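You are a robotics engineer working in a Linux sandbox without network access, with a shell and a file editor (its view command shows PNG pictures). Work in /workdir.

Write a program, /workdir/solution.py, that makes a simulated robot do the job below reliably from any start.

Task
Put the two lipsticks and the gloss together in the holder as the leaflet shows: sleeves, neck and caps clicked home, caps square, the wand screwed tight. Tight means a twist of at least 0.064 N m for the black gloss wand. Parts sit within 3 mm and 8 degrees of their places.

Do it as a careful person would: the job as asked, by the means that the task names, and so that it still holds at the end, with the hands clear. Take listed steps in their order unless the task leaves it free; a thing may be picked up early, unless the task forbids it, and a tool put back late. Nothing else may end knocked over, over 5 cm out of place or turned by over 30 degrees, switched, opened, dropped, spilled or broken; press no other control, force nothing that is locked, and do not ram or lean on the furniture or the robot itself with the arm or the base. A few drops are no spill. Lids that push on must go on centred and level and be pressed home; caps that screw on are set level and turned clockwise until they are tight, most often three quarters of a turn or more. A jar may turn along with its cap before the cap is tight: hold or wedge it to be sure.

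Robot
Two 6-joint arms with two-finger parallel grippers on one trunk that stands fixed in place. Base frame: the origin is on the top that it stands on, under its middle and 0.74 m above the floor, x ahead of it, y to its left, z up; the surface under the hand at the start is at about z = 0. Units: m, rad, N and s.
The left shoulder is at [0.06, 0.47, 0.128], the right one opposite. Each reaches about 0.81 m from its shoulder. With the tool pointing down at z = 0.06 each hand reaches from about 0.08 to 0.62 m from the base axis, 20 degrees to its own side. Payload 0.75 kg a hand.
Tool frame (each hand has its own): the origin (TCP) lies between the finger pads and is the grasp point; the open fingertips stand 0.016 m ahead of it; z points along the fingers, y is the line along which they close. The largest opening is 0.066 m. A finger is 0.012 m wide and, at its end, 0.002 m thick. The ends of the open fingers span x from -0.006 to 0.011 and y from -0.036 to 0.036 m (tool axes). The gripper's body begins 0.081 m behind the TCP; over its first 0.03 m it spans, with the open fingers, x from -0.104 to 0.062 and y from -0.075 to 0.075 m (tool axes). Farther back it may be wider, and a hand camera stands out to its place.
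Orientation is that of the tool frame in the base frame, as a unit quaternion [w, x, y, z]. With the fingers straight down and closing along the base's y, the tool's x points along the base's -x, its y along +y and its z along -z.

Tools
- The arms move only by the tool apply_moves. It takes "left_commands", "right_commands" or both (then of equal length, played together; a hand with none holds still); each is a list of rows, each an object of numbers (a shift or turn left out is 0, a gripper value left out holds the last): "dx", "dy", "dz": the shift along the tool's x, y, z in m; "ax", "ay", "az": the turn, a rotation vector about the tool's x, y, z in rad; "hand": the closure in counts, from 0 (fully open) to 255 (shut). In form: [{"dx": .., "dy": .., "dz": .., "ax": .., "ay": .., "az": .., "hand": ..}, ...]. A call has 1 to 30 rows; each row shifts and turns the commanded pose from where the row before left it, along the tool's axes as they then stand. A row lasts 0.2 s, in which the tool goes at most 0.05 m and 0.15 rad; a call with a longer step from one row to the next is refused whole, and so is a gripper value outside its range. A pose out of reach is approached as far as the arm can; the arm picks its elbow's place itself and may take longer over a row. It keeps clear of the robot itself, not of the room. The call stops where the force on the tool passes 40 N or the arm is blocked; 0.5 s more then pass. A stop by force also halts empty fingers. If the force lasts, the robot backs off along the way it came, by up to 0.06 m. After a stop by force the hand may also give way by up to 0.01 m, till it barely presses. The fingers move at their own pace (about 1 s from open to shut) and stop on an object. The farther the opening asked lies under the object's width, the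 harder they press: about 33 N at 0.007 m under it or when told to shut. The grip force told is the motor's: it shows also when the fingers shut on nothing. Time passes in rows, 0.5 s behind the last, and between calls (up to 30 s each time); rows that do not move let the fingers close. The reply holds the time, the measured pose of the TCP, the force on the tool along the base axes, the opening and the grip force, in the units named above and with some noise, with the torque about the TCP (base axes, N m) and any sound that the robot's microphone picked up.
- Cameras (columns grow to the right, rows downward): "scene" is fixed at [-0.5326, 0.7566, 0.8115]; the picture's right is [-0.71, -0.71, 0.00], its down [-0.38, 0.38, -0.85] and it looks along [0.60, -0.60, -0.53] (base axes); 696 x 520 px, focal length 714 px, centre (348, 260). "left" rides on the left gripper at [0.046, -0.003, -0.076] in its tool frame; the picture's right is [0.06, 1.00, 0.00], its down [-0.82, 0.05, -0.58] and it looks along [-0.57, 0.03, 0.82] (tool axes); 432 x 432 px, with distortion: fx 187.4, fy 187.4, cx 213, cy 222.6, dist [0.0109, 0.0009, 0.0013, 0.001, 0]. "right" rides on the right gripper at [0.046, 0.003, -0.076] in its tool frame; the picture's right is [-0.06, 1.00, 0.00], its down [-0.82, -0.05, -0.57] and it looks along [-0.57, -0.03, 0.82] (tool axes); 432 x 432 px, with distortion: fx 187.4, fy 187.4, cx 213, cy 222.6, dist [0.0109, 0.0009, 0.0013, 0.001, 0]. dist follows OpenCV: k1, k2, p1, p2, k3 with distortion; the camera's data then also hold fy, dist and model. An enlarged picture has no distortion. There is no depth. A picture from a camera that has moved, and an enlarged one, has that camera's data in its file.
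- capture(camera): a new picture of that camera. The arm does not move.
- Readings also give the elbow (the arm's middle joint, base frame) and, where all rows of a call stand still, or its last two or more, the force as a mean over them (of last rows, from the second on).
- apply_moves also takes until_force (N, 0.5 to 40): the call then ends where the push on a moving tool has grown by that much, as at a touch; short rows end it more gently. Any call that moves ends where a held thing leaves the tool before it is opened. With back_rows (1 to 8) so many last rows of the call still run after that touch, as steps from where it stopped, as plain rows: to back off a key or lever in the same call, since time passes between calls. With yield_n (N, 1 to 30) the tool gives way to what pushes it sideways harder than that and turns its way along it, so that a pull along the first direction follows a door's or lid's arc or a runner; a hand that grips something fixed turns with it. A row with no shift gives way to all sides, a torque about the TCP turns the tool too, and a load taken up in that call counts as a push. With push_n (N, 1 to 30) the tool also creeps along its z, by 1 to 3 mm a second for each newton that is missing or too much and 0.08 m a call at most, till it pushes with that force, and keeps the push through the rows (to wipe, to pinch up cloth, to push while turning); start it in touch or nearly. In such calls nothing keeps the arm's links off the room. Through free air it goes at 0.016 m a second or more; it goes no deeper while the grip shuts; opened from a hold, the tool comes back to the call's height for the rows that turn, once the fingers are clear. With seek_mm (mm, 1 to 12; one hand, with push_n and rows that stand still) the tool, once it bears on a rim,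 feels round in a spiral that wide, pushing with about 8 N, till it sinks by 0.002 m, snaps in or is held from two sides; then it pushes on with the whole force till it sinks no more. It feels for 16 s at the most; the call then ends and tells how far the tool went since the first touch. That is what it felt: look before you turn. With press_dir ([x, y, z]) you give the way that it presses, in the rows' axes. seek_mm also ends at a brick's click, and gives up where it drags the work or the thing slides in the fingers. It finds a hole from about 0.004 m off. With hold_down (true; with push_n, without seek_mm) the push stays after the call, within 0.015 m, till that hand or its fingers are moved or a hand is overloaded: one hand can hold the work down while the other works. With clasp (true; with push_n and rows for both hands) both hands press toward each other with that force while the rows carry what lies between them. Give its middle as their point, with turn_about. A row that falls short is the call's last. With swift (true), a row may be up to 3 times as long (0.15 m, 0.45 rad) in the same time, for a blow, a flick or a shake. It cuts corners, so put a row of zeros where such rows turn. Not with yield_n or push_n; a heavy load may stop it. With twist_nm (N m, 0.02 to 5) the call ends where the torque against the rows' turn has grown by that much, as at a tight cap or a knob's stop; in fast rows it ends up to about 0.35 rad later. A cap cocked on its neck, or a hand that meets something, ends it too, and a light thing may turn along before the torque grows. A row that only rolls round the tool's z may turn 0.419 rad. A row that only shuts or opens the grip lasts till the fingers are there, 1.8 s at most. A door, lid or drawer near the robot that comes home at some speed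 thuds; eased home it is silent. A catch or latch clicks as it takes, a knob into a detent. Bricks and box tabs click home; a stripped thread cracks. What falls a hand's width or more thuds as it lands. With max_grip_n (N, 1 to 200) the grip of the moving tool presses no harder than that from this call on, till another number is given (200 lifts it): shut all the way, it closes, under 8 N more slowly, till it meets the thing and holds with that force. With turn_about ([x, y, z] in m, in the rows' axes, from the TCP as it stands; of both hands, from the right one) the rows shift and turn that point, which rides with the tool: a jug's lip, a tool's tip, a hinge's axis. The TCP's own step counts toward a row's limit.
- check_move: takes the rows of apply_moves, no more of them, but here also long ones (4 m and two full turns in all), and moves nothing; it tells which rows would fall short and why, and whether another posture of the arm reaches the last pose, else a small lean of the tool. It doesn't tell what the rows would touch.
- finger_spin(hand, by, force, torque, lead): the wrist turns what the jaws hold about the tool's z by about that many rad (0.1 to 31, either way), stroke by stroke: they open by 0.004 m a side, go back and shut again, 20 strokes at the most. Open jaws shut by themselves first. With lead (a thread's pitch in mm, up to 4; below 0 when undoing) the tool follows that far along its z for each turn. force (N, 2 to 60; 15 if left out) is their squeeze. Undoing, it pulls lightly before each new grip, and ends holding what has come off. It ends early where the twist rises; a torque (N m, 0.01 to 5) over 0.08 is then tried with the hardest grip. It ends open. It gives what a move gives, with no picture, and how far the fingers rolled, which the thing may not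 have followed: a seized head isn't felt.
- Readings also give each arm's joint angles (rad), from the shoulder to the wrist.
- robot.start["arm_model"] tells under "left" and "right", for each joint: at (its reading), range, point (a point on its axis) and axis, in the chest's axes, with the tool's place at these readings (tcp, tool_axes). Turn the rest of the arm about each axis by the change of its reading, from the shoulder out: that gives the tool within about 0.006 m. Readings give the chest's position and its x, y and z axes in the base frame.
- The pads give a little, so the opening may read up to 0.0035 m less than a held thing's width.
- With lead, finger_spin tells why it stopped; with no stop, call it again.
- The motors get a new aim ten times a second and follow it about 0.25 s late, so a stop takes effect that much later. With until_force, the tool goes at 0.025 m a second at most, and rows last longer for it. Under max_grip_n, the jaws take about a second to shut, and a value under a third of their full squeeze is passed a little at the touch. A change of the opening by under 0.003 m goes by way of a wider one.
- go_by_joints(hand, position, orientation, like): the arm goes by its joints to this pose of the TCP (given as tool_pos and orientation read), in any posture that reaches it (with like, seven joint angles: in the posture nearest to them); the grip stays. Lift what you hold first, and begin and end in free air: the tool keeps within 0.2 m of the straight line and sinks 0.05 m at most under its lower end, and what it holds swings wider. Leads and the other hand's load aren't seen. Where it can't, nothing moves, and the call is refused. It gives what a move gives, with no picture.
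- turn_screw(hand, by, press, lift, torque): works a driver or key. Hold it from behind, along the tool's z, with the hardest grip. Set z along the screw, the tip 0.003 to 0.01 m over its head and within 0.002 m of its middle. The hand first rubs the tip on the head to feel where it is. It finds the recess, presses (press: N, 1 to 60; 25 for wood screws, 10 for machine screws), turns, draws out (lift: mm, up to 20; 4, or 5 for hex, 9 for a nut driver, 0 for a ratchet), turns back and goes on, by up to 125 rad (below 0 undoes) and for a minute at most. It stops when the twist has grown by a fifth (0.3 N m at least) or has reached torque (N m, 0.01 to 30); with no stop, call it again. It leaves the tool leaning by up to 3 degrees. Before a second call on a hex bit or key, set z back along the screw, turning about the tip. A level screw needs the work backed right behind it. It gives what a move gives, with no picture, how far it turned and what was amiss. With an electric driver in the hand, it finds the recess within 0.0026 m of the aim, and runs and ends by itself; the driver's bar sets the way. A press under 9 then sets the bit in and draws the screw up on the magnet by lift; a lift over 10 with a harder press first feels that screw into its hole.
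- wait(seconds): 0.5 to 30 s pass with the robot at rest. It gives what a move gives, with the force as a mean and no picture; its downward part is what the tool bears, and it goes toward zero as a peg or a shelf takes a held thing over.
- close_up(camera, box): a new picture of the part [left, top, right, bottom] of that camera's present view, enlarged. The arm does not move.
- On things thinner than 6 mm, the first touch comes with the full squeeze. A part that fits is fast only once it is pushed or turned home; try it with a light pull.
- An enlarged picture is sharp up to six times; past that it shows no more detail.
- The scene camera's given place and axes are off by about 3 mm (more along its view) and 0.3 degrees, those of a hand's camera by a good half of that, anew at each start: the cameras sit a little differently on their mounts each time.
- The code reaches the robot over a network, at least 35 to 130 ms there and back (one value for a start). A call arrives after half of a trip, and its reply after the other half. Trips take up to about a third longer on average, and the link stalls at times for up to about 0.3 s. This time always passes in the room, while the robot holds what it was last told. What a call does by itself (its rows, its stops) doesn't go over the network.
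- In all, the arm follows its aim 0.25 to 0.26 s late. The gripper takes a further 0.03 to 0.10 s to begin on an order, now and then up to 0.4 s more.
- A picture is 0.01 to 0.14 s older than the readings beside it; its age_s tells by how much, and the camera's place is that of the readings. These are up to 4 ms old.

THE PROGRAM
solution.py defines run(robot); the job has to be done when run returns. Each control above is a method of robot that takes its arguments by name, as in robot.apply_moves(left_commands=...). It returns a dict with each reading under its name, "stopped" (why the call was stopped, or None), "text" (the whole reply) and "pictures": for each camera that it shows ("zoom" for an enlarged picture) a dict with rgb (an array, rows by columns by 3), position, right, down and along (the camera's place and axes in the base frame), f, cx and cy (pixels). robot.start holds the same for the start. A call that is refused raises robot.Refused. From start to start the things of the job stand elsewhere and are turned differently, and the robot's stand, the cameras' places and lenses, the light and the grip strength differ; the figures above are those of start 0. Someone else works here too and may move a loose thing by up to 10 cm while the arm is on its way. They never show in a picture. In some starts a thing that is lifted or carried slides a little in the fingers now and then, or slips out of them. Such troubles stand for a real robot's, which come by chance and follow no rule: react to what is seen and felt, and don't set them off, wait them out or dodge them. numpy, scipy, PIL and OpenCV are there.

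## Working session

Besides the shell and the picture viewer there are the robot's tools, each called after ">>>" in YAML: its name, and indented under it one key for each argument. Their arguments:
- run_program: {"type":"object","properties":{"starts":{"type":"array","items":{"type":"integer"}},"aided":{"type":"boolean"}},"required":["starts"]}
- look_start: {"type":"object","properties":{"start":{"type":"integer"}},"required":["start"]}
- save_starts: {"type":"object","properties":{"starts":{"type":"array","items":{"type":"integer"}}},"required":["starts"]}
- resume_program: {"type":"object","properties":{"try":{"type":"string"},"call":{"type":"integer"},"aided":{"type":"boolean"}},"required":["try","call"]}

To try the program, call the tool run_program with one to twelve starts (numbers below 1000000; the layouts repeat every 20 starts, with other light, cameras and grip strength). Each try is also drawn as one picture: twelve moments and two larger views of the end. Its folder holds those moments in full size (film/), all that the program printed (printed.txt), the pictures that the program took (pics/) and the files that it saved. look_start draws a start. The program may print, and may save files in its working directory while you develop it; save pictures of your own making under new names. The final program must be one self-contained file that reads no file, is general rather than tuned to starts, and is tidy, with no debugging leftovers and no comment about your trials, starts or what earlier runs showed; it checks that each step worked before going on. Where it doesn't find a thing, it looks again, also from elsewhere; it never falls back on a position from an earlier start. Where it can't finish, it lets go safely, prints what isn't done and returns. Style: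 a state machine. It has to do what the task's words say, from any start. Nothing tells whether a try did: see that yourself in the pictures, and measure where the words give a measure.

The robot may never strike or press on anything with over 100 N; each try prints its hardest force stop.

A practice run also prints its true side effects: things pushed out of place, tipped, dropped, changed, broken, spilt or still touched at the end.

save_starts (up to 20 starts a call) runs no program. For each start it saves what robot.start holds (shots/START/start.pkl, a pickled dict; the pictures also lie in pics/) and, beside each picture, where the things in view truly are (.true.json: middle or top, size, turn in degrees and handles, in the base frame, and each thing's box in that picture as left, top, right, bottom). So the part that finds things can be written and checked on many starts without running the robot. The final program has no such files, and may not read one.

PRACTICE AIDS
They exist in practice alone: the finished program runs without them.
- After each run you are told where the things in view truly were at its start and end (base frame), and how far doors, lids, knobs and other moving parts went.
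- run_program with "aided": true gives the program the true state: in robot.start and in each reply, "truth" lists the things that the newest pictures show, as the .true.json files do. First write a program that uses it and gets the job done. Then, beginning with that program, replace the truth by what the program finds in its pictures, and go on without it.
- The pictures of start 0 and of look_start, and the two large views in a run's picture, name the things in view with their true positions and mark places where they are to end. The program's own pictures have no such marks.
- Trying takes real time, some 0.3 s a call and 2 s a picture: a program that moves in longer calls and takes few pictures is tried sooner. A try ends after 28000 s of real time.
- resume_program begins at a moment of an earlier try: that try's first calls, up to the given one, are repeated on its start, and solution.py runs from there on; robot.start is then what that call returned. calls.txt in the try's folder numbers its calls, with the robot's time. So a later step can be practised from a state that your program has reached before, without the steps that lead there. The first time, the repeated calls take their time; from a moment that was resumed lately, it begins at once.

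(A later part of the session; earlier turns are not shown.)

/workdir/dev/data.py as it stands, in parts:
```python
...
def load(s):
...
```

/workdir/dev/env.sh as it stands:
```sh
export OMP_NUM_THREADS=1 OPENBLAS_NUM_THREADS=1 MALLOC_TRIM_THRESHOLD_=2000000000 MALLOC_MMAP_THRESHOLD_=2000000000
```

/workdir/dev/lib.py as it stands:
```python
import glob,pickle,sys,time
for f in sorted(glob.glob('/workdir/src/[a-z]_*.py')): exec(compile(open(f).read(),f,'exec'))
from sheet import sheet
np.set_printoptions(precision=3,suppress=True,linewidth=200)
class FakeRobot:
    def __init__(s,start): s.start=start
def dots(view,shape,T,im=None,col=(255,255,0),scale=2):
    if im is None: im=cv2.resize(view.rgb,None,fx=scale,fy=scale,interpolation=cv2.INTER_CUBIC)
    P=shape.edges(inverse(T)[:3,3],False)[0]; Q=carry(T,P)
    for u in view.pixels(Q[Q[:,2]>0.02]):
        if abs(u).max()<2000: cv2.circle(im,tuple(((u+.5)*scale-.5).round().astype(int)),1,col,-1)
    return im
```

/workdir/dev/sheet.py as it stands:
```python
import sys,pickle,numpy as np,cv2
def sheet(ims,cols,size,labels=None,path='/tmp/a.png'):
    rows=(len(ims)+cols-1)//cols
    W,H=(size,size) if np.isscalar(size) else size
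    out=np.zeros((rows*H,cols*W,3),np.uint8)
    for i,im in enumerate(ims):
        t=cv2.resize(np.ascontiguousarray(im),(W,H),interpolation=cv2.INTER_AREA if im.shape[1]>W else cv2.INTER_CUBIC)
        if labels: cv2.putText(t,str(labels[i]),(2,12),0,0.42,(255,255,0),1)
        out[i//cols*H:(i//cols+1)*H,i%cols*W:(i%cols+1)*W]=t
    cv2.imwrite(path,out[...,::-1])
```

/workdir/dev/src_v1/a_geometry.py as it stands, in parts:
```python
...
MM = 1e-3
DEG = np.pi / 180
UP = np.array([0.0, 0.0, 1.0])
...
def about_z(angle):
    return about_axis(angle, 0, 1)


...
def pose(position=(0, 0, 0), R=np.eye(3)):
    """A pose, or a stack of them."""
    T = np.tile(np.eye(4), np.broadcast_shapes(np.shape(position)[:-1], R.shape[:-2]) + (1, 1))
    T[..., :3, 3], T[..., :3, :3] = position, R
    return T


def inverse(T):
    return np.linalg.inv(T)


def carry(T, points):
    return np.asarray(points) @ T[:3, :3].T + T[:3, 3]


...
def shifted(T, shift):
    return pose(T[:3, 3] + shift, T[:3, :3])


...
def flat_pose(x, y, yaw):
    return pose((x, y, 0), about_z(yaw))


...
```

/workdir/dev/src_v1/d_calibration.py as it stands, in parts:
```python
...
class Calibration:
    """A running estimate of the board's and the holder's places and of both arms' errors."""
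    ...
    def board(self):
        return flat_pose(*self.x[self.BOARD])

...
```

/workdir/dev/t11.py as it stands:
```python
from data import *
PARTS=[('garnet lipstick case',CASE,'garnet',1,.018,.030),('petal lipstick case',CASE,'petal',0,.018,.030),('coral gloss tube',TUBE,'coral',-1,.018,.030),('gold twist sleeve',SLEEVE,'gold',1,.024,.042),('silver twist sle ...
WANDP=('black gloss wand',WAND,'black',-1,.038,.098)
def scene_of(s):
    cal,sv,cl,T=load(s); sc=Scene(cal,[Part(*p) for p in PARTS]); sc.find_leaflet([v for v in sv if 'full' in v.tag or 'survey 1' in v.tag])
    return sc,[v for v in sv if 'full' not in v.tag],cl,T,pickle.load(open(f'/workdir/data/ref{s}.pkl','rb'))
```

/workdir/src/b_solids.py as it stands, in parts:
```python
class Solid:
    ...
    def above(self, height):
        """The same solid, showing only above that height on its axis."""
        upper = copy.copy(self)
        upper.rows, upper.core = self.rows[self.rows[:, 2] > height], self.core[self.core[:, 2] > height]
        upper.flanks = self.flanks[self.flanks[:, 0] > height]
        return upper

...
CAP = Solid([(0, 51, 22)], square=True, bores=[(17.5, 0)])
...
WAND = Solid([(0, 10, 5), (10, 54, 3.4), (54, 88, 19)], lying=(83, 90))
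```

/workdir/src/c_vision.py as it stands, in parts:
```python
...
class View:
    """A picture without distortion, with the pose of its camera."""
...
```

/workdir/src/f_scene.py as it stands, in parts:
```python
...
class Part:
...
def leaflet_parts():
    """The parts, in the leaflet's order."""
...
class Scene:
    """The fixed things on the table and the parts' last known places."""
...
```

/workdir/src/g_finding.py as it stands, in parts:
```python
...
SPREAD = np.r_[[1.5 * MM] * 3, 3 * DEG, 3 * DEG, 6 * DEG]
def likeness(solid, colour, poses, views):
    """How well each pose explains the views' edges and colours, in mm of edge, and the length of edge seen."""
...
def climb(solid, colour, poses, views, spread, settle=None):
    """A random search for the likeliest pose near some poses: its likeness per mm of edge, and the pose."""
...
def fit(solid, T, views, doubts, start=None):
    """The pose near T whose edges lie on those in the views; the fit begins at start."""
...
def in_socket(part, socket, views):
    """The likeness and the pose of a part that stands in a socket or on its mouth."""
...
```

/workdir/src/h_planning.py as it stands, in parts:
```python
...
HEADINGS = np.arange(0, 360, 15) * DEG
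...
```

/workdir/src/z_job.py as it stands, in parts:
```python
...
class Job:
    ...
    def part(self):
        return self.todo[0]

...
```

```bash
cd /workdir && grep -v "^        " runs/026_start227/trace.txt | cut -c1-220 | sed -n '1,75p'
```

```text
[0 t0] orient garnet case
[2 t8] survey garnet case
     garnet case [ 53.5 111.8  12.1] tilt 0 | true tilt 0 err [ 0.7 -0.   0.1] yaw err 1 true 11.0 score 0.63 margin 109  
     petal case [203.4 282.   11.1] tilt 90 | true tilt 90 err [ 0.2 -0.5  0.1] score 0.81 margin 11 rival 
     gloss tube [370.5 -58.5  41.1] tilt 0 | true tilt 0 err [0.  0.3 0.1] yaw err -1 true -11.0 score 0.82 margin 145  
     gold sleeve [117.1  80.   24.1] tilt 0 | true tilt 0 err [0.4 0.3 0.1] score 0.79 margin 161  
     silver sleeve [ 217.5 -113.6   32. ] tilt 0 | true tilt 0 err [ 0.1 -0.1  0. ] score 0.34 margin 123  
     garnet bullet [407.5 -35.7  26.1] tilt 0 | true tilt 0 err [-0.   0.2  0.1] score 0.58 margin 45  
     petal bullet [ 330.3 -130.5   26.1] tilt 0 | true tilt 0 err [-0.1  0.2  0.1] score 0.93 margin 63  
     garnet cap [128.8 -61.1  11. ] tilt 90 | true tilt 90 err [0.4 0.3 0. ] score 0.65 margin 16  
     petal cap [183.1 177.6  33.6] tilt 0 | true tilt 0 err [ 0.2  0.1 -0.4] yaw err 0 true -20.0 score 0.95 margin 88  
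     wiper neck [398.5  12.3  19.3] tilt 0 | true tilt 0 err [-0.1  0.1  0.3] score 0.58 margin 47  
     gloss wand [ 374.3 -226.8   59. ] tilt 0 | true tilt 0 err [ 0.1  0.  -1. ] score 0.59 margin 0  socket
     leaflet [147.   -5.6   0. ] board [294.6 -11.7  -2.  284.7 -11.6  -1.6] cpu 121
[46 t67] choose garnet case
     pick left c0.0 pad [ 53.5 111.8  18.1] hd -78 tilt -0 roll 0 op 34
[46 t67] approach garnet case
     refind True score 0.60 shift [ 0.6  0.  -0. ] [ 54.1 111.8  12. ] tilt 0 | true tilt 0 err [1.1 0.  0. ] yaw err -1 true 11.0 agree [  0   0 100]
[53 t113] grasp garnet case
     width 21.3
[57 t118] bring garnet case
     to left c0.0 pad [284.9  47.4  36.4] hd -90 tilt -0 roll 0 op 30 | kept d[-0.7  0.1 -0. ] r[ 0.1 -0.1 -0.1] slid d[-0.7  0.1 -0. ] r[ 0.1 -0.1 -0.1] [196.  196.2] [330.8 330.8]
     held [284.4  45.3  55. ] tilt 0 | true tilt 0 err [-0.3  0.1  0. ] yaw err -1 true 1.0
[61 t122] insert garnet case
[72 t132] check garnet case
     refind True score 0.58 shift [-0.1 -0.2 -0.1] [284.7  46.1  29.9] tilt 0 | true tilt 0 err [ 0.  -0.1 -0.1] yaw err 1 true 0.0 agree [ 0 88 86] [89 90  0]
[75 t132] advance garnet case
[75 t132] choose petal case
[75 t132] inspect petal case
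     refind True score 0.58 shift [ 3.1 -3.7 -0. ] [206.4 278.3  11.1] tilt 90 | true tilt 90 err [ 3.2 -4.1  0.1] <<< agree [5 0 0]
     [206.6 278.5  11.2] tilt 90 | true tilt 90 err [ 3.4 -3.8  0.2] <<< margin 6
[78 t139] choose petal case
[78 t139] inspect petal case
     refind False score 0.25 shift [ 2.   3.9 -0.1] [208.6 282.5  11.1] tilt 90 | true tilt 90 err [5.5 0.2 0.1] <<< agree [15  0  0]
     [208.6 282.5  11.1] tilt 90 | true tilt 90 err [5.5 0.2 0.1] <<< margin 6
[82 t153] survey petal case
     petal case [203.3 281.8  11.1] tilt 90 | true tilt 90 err [ 0.1 -0.5  0.1] score 0.83 margin 6 rival 
     gloss tube [370.6 -58.6  41.1] tilt 0 | true tilt 0 err [-0.   0.3  0.1] yaw err -1 true -11.0 score 0.84 margin 149  
     gold sleeve [117.2  79.7  24.1] tilt 0 | true tilt 0 err [0.3 0.2 0.1] score 0.79 margin 144  
     silver sleeve [ 217.7 -113.7   32. ] tilt 0 | true tilt 0 err [ 0.2 -0.1  0. ] score 0.32 margin 122  
     garnet bullet [407.3 -36.2  26. ] tilt 0 | true tilt 0 err [-0.3 -0.2  0. ] score 0.57 margin 37  
     petal bullet [ 330.4 -130.6   26.1] tilt 0 | true tilt 0 err [-0.1  0.2  0.1] score 0.92 margin 69  
     garnet cap [128.8 -61.2  11. ] tilt 90 | true tilt 90 err [0.2 0.3 0. ] score 0.67 margin 12 rival 
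     petal cap [183.1 177.5  33.7] tilt 0 | true tilt 0 err [ 0.1  0.1 -0.3] yaw err 1 true -20.0 score 0.92 margin 90  
     wiper neck [398.6  12.2  19.3] tilt 0 | true tilt 0 err [-0.1  0.1  0.3] score 0.57 margin 44  
     gloss wand [ 374.4 -227.    59. ] tilt 0 | true tilt 0 err [ 0.1 -0.1 -1. ] score 0.60 margin 0  socket
     leaflet [147.   -5.5   0. ] board [294.7 -11.8  -1.7 284.8 -11.7  -1.4] cpu 69
[127 t209] choose petal case
[127 t209] inspect petal case
     refind False score 0.55 shift [ 1.8 -6.  -0. ] [205.1 275.9  11.1] tilt 90 | true tilt 90 err [ 1.9 -6.4  0.1] <<< agree [0 0 0]
     [205.1 275.9  11.1] tilt 90 | true tilt 90 err [ 1.9 -6.4  0.1] <<< margin 6
[133 t252] survey petal case
     petal case [203.3 281.9  11. ] tilt 90 | true tilt 90 err [ 0.1 -0.5  0. ] score 0.79 margin 15  
     gloss tube [370.7 -58.6  41.1] tilt 0 | true tilt 0 err [0.  0.3 0.1] yaw err -1 true -11.0 score 0.82 margin 136  
     gold sleeve [117.2  79.7  24.1] tilt 0 | true tilt 0 err [0.4 0.1 0.1] score 0.81 margin 143  
     silver sleeve [ 217.7 -113.7   32. ] tilt 0 | true tilt 0 err [ 0.2 -0.1  0. ] score 0.32 margin 119  
     garnet bullet [407.6 -36.   26.1] tilt 0 | true tilt 0 err [-0.  -0.   0.1] score 0.58 margin 43  
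     petal bullet [ 330.3 -130.6   26.1] tilt 0 | true tilt 0 err [-0.2  0.2  0.1] score 0.92 margin 64  
     garnet cap [128.9 -61.2  11. ] tilt 90 | true tilt 90 err [0.3 0.3 0. ] score 0.66 margin 15  
     petal cap [183.1 177.4  33.7] tilt 0 | true tilt 0 err [ 0.1 -0.  -0.3] yaw err 0 true -20.0 score 0.95 margin 93  
     wiper neck [398.8  12.   19.2] tilt 0 | true tilt 0 err [ 0.1 -0.1  0.2] score 0.58 margin 52  
     gloss wand [ 374.4 -227.    58.8] tilt 0 | true tilt 0 err [ 0.1 -0.1 -1.2] score 0.61 margin 0  socket
     leaflet [147.1  -5.6   0. ] board [294.7 -11.8  -1.8 284.9 -11.7  -1.4] cpu 61
[178 t314] choose petal case
     pick left c0.7 pad [201.8 279.3  11.4] hd -120 tilt -35 roll -0 op 34
[178 t314] approach petal case
     refind True score 0.62 shift [ 2.1  0.7 -0. ] [205.4 282.6  11. ] tilt 90 | true tilt 90 err [2.2 0.2 0. ] agree [15  0 95]
[185 t359] grasp petal case
     width 21.5
[189 t364] bring petal case
     to left c5.2 pad [194.5  97.7  21.3] hd 60 tilt 51 roll 0 op 30 | kept d[-1.7 -0.   0.4] r[ 0.  -3.9 -0.1] slid d[ 3.1 -0.  -6.4] r[ 0.  11.1 -0.1] [49.7 54.3] [193.1  96.8]
     held [195.6  99.   39.8] tilt 4 | true tilt 179 err [2.7 3.6 1.8] <<<
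[194 t374] set_down petal case
     refind True score 0.38 shift [-0.2 -1.9  0.1] [194.7  96.5  20.1] tilt 0 | true tilt 180 err [2.8 2.  0.1] <<< agree [35  0 75]
[203 t382] choose petal case
```

```bash
cd /workdir && cat dev/t19.py dev/t18.py | head -80; ls -la data | head -30; ls runs/026_start227/pics | head -3; ls runs/026_start227/pics | wc -l; du -sh runs
```

```text
from data import *
def world(s):
    D=pickle.load(open(f'/workdir/data/{s}.pkl','rb')); F=pickle.load(open(f'/workdir/data/found{s}.pkl','rb'))
    cal,_,_,T=load(s); ref=pickle.load(open(f'/workdir/data/ref{s}.pkl','rb'))
    sc=Scene(cal,leaflet_parts()); sc.leaflet=F['leaflet']; sc.clutter=F['clutter']
    names=list(F['poses'])
    for p in sc.parts:
        n=[k for k in names if all(w in k for w in p.name.split()[-1:]) and (p.name.split()[0] in k or p.solid in (TUBE,NECK,WAND))][0]
        p.pose=F['poses'][n]
        if 'silver' in p.name: p.pose=ref[n]
        if p.pose[2,2]<-0.95: p.pose=reversals(p.solid,p.pose)[1]
    arms=[Arm(FakeRobot(D['start']),h,cal) for h in('left','right')]
    return sc,arms
def descr(m):
    R=m.tool[:3,:3]; hd=np.arctan2(-R[0,1],R[1,1]); tilt=np.arcsin(R[:,2]@about_z(hd)[:,0])
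    return f"{m.arm.name[0]} c{m.cost:4.1f} at {carry(m.tool,PAD)*1000//1} hd {hd/DEG:4.0f} tilt {tilt/DEG:3.0f} roll {np.arcsin(R[2,1])/DEG:3.0f} op {m.opening/MM:.0f}"
if __name__=='__main__':
  flip='flip' in sys.argv
  for s in [int(a) for a in sys.argv[1:] if a.isdigit()]:
    sc,arms=world(s)
    for a in arms:
        place=carry(sc.calibration.board,LOOKOUT*(1,a.side,1)); x,y,_=sc.calibration.holder[:3,3]-place; T=pose(place,tool_axes(np.arctan2(y,x),10*DEG))
        c=sc.clearance(carry(T,hand_points(0.066))).min()
        if c<0.04 or not np.isfinite(strain(a,T[None])[0]): print(s,'lookout',a.name,strain(a,T[None]),c)
    for p in sc.parts:
        odd=p.pose[2,2]<0.98
        if flip and not odd: continue
        if flip: p.pose=sc.rested(p.solid,reversals(p.solid,p.pose)[[8 if p.solid.slant else 1]])[0]
        for leg in range(4):
            t0=time.time(); pl=Planner(sc,arms,p); m=pl.pick(); t1=time.time()-t0
            if m.arm is None: print(s,p.name,'NO PLAN <<<',p.pose[:3,3],p.pose[:3,2]); break
            hold=squared(p.solid,inverse(m.tool)@p.pose)
            d,seated=pl.place(m.arm,hold,0)
            if odd or not seated or m.cost+d.cost>2.5 or 'all' in sys.argv: print(s,f'{p.name:14s}',descr(m),'->','SEAT' if seated else 'put ',descr(d),'up %.1f'%(d.tool@hold)[2,2],'%.1fs'%t1)
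            p.pose=d.tool@hold
            if seated: break
from t11 import *
def world(s):
    D=pickle.load(open(f'/workdir/data/{s}.pkl','rb')); F=pickle.load(open(f'/workdir/data/found{s}.pkl','rb'))
    cal,_,_,T=load(s); ref=pickle.load(open(f'/workdir/data/ref{s}.pkl','rb'))
    sc=Scene(cal,[Part(*p) for p in PARTS+[WANDP]]); sc.leaflet=F['leaflet']; sc.clutter=F['clutter']
    for p in sc.parts:
        p.pose=F['poses'].get(p.name,F['poses'].get('wand'))
        if 'silver' in p.name: p.pose=ref[p.name]
        if p.pose[2,2]<-0.95: p.pose=reversals(p.solid,p.pose)[1]
    arms=[Arm(FakeRobot(D['start']),h,cal) for h in('left','right')]
    return sc,arms
def descr(m):
    R=m.tool[:3,:3]; hd=np.arctan2(-R[0,1],R[1,1]); tilt=np.arcsin(R[:,2]@about_z(hd)[:,0])
    return f"{m.arm.name[0]} c{m.cost:4.1f} at {carry(m.tool,PAD)*1000//1} hd {hd/DEG:4.0f} tilt {tilt/DEG:3.0f} roll {np.arcsin(R[2,1])/DEG:3.0f} op {m.opening/MM:.0f}"
if __name__=='__main__':
  flip='flip' in sys.argv
  for s in [int(a) for a in sys.argv[1:] if a.isdigit()]:
    sc,arms=world(s)
    for p in sc.parts:
        odd=p.pose[2,2]<0.98
        if flip and not odd: continue
        if flip: p.pose=sc.rested(p.solid,reversals(p.solid,p.pose)[[8 if p.solid.slant else 1]])[0]
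        for leg in range(4):
            t0=time.time(); pl=Planner(sc,arms,p); m=pl.pick(); t1=time.time()-t0
            if m.arm is None: print(s,p.name,'NO PLAN <<<',p.pose[:3,3],p.pose[:3,2]); break
            hold=inverse(m.tool)@p.pose
            if p.solid.square: hold=hold@pose(R=about_z(wrapped(np.arctan2(-hold[1,0],hold[1,1]),np.pi/2)))
            d,seated=pl.place(m.arm,hold)
            if odd or not seated or m.cost+d.cost>2.5 or 'all' in sys.argv: print(s,f'{p.name:23s}',descr(m),'->','SEAT' if seated else 'put ',descr(d),'up %.1f'%(d.tool@hold)[2,2],'%.1fs'%t1)
            p.pose=d.tool@hold
            if seated: break
total 219760
drwxr-xr-x  2 agent agent     4096 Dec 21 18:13 .
drwxr-xr-x 10 agent agent     4096 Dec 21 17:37 ..
-rw-r--r--  1 agent agent 11030026 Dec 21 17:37 200.pkl
-rw-r--r--  1 agent agent 10784122 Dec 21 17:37 201.pkl
-rw-r--r--  1 agent agent 10503826 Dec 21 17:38 202.pkl
-rw-r--r--  1 agent agent 12193344 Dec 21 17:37 203.pkl
-rw-r--r--  1 agent agent 10859632 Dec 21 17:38 204.pkl
-rw-r--r--  1 agent agent 10516464 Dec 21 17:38 205.pkl
-rw-r--r--  1 agent agent 11467940 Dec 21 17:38 206.pkl
-rw-r--r--  1 agent agent 11086991 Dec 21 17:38 207.pkl
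-rw-r--r--  1 agent agent 10202157 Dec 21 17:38 208.pkl
-rw-r--r--  1 agent agent 10218957 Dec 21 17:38 209.pkl
-rw-r--r--  1 agent agent 10118268 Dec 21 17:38 210.pkl
-rw-r--r--  1 agent agent 10257101 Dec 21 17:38 211.pkl
-rw-r--r--  1 agent agent 10986469 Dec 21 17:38 212.pkl
-rw-r--r--  1 agent agent 10591246 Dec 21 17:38 213.pkl
-rw-r--r--  1 agent agent 11515773 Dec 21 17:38 214.pkl
-rw-r--r--  1 agent agent 11405096 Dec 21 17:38 215.pkl
-rw-r--r--  1 agent agent 10971466 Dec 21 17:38 216.pkl
-rw-r--r--  1 agent agent 10145565 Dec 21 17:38 217.pkl
-rw-r--r--  1 agent agent 10824684 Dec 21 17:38 218.pkl
-rw-r--r--  1 agent agent 10793490 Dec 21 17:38 219.pkl
-rw-r--r--  1 agent agent   421283 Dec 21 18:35 found200.pkl
-rw-r--r--  1 agent agent   421283 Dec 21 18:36 found201.pkl
-rw-r--r--  1 agent agent   421283 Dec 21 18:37 found202.pkl
-rw-r--r--  1 agent agent   421283 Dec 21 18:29 found203.pkl
-rw-r--r--  1 agent agent   421283 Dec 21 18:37 found204.pkl
-rw-r--r--  1 agent agent   421283 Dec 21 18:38 found205.pkl
-rw-r--r--  1 agent agent   421283 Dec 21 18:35 found206.pkl
000_left.json
000_left.png
000_right.json
864
1.6G	runs
```

```bash
cd /workdir && cat > dev/dumps.py <<'E'
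from lib import *
def unpack(d):
    P=d['pose']; v=View(dict(rgb=cv2.imdecode(d['png'],1),f=d['focal'],cx=d['centre'][0]+.5,cy=d['centre'][1]+.5,position=P[:3,3],right=P[:3,0],down=P[:3,1],along=P[:3,2]))
    v.cast=d['cast']; v.hidden=cv2.imdecode(d['hidden'],0); v.agreement=d['agreement']; return v
def dumps(run): return pickle.load(open(f'/workdir/runs/{run}/dumps.pkl','rb'))
def part_named(n): return [p for p in leaflet_parts() if p.name==n][0]
def scene_of(d):
    cal=Calibration(); cal.x=d['x']; sc=Scene(cal,leaflet_parts()); sc.leaflet=cal.board@flat_pose(0.2,0,0)
    for p in sc.parts: p.pose=d['others'].get(p.name)
    return sc,[p for p in sc.parts if p.name==d['name']][0]
E
cd dev && . env.sh && python3 - <<'E'
from dumps import *
ims=[];lab=[]
for d in dumps('026_start227'):
    if d['name']=='petal case' and d['call']<215:
        for v in d['views']:
            v=unpack(v); ims.append(v.rgb); lab.append(f"{d['call']} {d['state']}")
print(len(ims))
sheet(ims[:12],4,300,lab[:12])
E
```

```text
8
```

View /tmp/a.png

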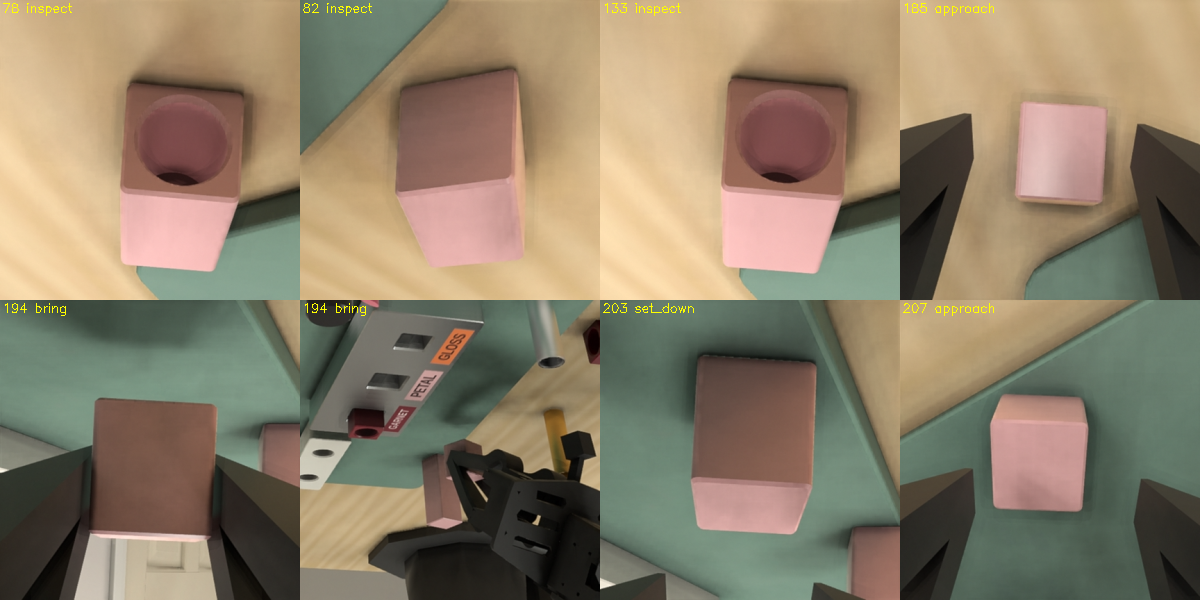

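```bash
cd /workdir/dev && . env.sh && python3 - <<'E'
from dumps import *
ims=[];lab=[]
for run,calls in (('026_start220',(397,458,485)),('026_start222',(392,)),('026_start232',None)):
  for d in dumps(run):
    if d['name']=='gloss wand' and d['kind']=='refind' and (calls is None and d['state']=='check' or calls and d['call'] in calls):
        T=pose(d['truth']['centre']-0.044*UP)
        for v in d['views']:
            v=unpack(v); im=dots(v,WAND.above(50*MM),T,scale=1); im[v.hidden>0]//=2; ims.append(im); lab.append(f"{run[-3:]} {d['call']} {d['state']}")
print(len(ims))
sheet(ims[:8],4,400,lab[:8])
E
```

```text
8
```

View /tmp/a.png

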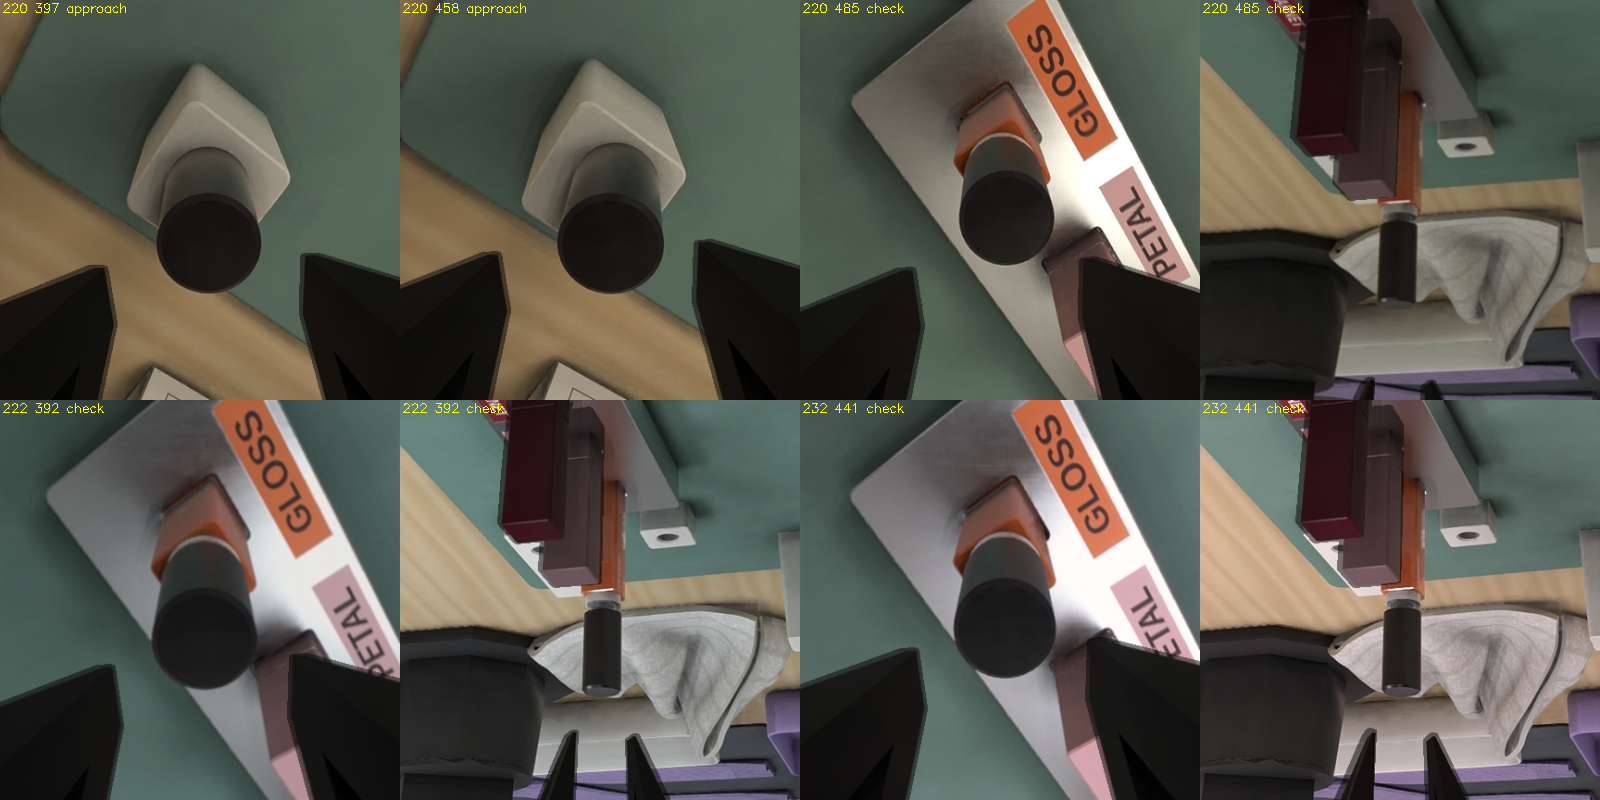

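```bash
cd /workdir/dev && . env.sh && python3 - <<'E'
from dumps import *
import lib
for run in ('026_start220','026_start222','026_start223','026_start232'):
  out=[]
  for d in dumps(run):
    if d['name']=='gloss wand' and d['kind']=='refind' and d['truth']['fresh']:
        views=[unpack(v) for v in d['views']]; sc,p=scene_of(d); r=[]
        for sunk in (60,54):
            Part.sunk=property(lambda s:sunk*MM)
            score,T=in_socket(p,d['socket'],views); r.append((carry(T,44*MM*UP)-d['truth']['centre'])[2]/MM)
        out.append("%s %.1f>%.1f"%(d['state'][:2],*r))
  print(run,*out,sep=' | ')
E
```

```text
026_start220 | ap -0.1>-0.2 | ap -4.5>-4.7 | ch -4.9>-3.4 | sc -2.7>-3.4 | sc -3.9>-2.6 | sc -1.0>-1.1 | sc -0.6>-0.4 | sc -0.8>-0.8 | sc -0.3>-0.2 | sc -0.5>-0.1 | sc -0.0>0.8 | sc -1.1>-0.2 | sc -1.5>-0.0 | sc -1.4>-0.6 | sc -0.4>0.7
026_start222 | ap -1.5>-1.5 | ch 0.0>0.4 | sc -0.5>0.1 | sc -0.6>-2.4 | sc -0.9>-1.3 | sc -1.2>-1.2 | sc -0.5>-0.6 | sc -0.6>-1.3 | sc -0.9>-1.2 | sc -0.6>-0.5 | sc -0.8>-0.4 | sc -1.0>-0.4 | sc -0.5>0.2 | sc -1.3>-0.5
026_start223 | ap -0.7>-0.7 | ch -0.6>-0.0 | sc 0.1>0.6 | sc -0.0>0.3 | sc -0.4>-0.2 | sc -0.0>0.1 | sc -0.1>0.0 | sc -0.2>-0.3 | sc 0.3>0.0 | sc 0.3>0.5 | sc 0.1>0.0 | sc -0.0>-0.2 | sc -0.0>-0.2 | sc 0.3>0.4
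026_start232 | ap 0.1>-0.6 | ch -0.6>0.1 | sc -0.4>-0.1 | sc -1.0>-0.3 | sc -1.2>-1.3 | sc -0.7>-0.6 | sc -1.2>-0.8 | sc -0.6>-0.0 | sc -0.1>0.0 | sc -0.6>0.0 | sc -0.6>-0.1 | sc -0.7>-0.1 | sc -0.4>0.1 | sc -0.6>0.1
```

```bash
cd /workdir/dev && . env.sh && python3 - <<'E'
from dumps import *
Part.sunk=property(lambda s:54*MM)
ims=[];lab=[]
for run,calls in (('026_start220',(458,485)),('026_start222',(362,))):
  for d in dumps(run):
    if d['name']=='gloss wand' and d['kind']=='refind' and d['call'] in calls:
        T=pose(d['truth']['centre']-0.044*UP); views=[unpack(v) for v in d['views']]; sc,p=scene_of(d)
        score,F=in_socket(p,d['socket'],views); print(d['truth']['centre'],d['truth']['tilt'],F[:3,3])
        print([round(likeness(WAND.above(53*MM),'black',shifted(T,z*MM*UP)[None],views)[0][0]) for z in range(-6,4)])
        for v in views:
            im=dots(v,WAND.above(50*MM),inverse(v.pose)@T,scale=2); im=dots(v,WAND.above(50*MM),inverse(v.pose)@F,im,(0,255,255),scale=2); ims.append(im); lab.append(f"{run[-3:]} {d['call']} {d['state']}")
sheet([i[200:800,200:700] for i in ims],4,450,lab)
E
```

```text
[ 0.378 -0.222  0.061] 3 [ 0.38  -0.224  0.012]
[33, 33, 37, 34, 29, 22, 15, 7, 5, 6]
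[ 0.29  -0.067  0.082] 0 [ 0.29  -0.067  0.035]
[115, 110, 111, 111, 91, 98, 109, 98, 82, 84]
[ 0.377 -0.229  0.06 ] 0 [ 0.377 -0.228  0.014]
[34, 38, 44, 57, 71, 79, 79, 65, 44, 33]
```

View /tmp/a.png

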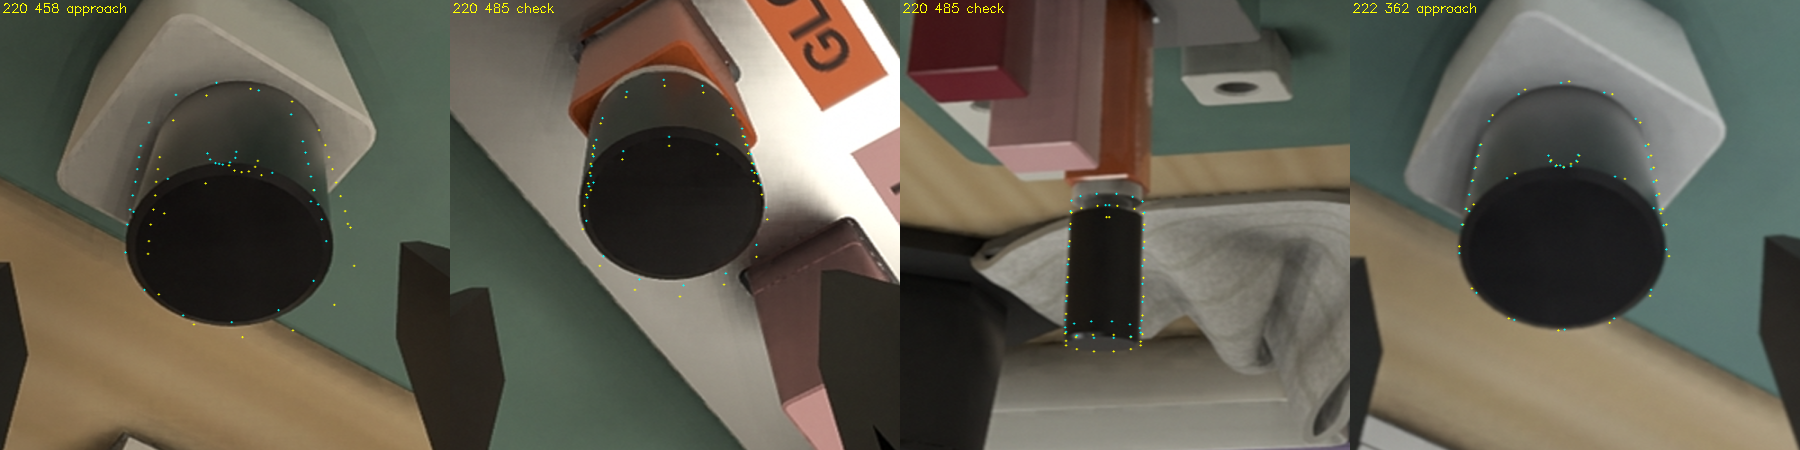

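```bash
cd /workdir/dev && . env.sh && cat > t20.py <<'E'
from dumps import *
def sunk(s): return {CAP:0,WAND:54*MM}.get(s.solid,s.depth)
Part.sunk=property(sunk)
def new(part, socket, views, lat, zd, tilt):
    solid, spins = part.solid.above(part.sunk - MM), HEADINGS[::2] if part.solid.slant else [0]
    poses = np.array([socket @ pose(z * UP, about_z(spin)) for z in np.arange(-4 * MM, part.depth + MM, MM) for spin in spins])
    score, T = climb(solid, part.colour, poses, views, SPREAD * (0.4, 0.4, 0.4, 0.1, 0.1, 0.5))
    rise=T[2,3]-socket[2,3]
    upright = pose(socket[:3, 3]+UP*rise*(rise>6*MM), about_z(np.arctan2(T[1, 0], T[0, 0])))
    return score, fit(solid, upright, views, np.r_[lat * MM, lat * MM, zd * MM, tilt * DEG, tilt * DEG, 5 * DEG], T)
R={}
for run in ('026_start220','026_start222','026_start223','026_start232','025_start205','025_start213'):
  try: DD=dumps(run)
  except Exception: continue
  for d in DD:
    if d['kind']=='refind' and d['socket'] is not None and d['truth']['fresh']:
        views=[unpack(v) for v in d['views']]; sc,p=scene_of(d); r=[]
        for f in (lambda:in_socket(p,d['socket'],views),lambda:new(p,d['socket'],views,0.8,1.5,1),lambda:new(p,d['socket'],views,1.0,1.0,1),lambda:new(p,d['socket'],views[-1:],0.8,1.5,1)):
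            score,T=f(); r.append((carry(T,p.solid.length/2*UP)-d['truth']['centre'])[2]/MM)
        R.setdefault((p.name.split()[-1],len(views)),[]).append(r)
for k,r in R.items():
    r=np.array(r); print(k,len(r),'mean',r.mean(0).round(1),'rms',np.sqrt((r**2).mean(0)).round(1),'max',abs(r).max(0).round(1))
E
python3 t20.py
```

```text
('case', 2) 8 mean [-0.1 -0.1 -0.1 -0.2] rms [0.2 0.2 0.2 0.3] max [0.3 0.3 0.3 0.4]
('tube', 2) 4 mean [-0. -0. -0. -0.] rms [0.2 0.2 0.2 0.2] max [0.3 0.2 0.2 0.3]
('sleeve', 2) 8 mean [0.4 0.3 0.3 0.3] rms [0.4 0.3 0.3 0.4] max [0.6 0.5 0.5 0.6]
('bullet', 2) 8 mean [ 0.1 -0.1  0.  -0.5] rms [0.9 0.5 0.2 0.8] max [2.1 1.2 0.3 1.4]
('cap', 2) 8 mean [-0.1 -0.1 -0.2 -0.2] rms [0.3 0.3 0.3 0.3] max [0.6 0.5 0.5 0.7]
('neck', 2) 4 mean [0.4 0.4 0.4 0.3] rms [0.4 0.4 0.4 0.3] max [0.6 0.5 0.5 0.4]
('wand', 1) 5 mean [-1.5 -1.  -0.7 -1. ] rms [2.2 1.1 0.8 1.1] max [4.7 1.7 1.3 1.7]
('wand', 2) 52 mean [-0.4 -0.   0.4  0.4] rms [1.  0.4 0.7 0.6] max [3.4 0.9 2.1 1.2]
```

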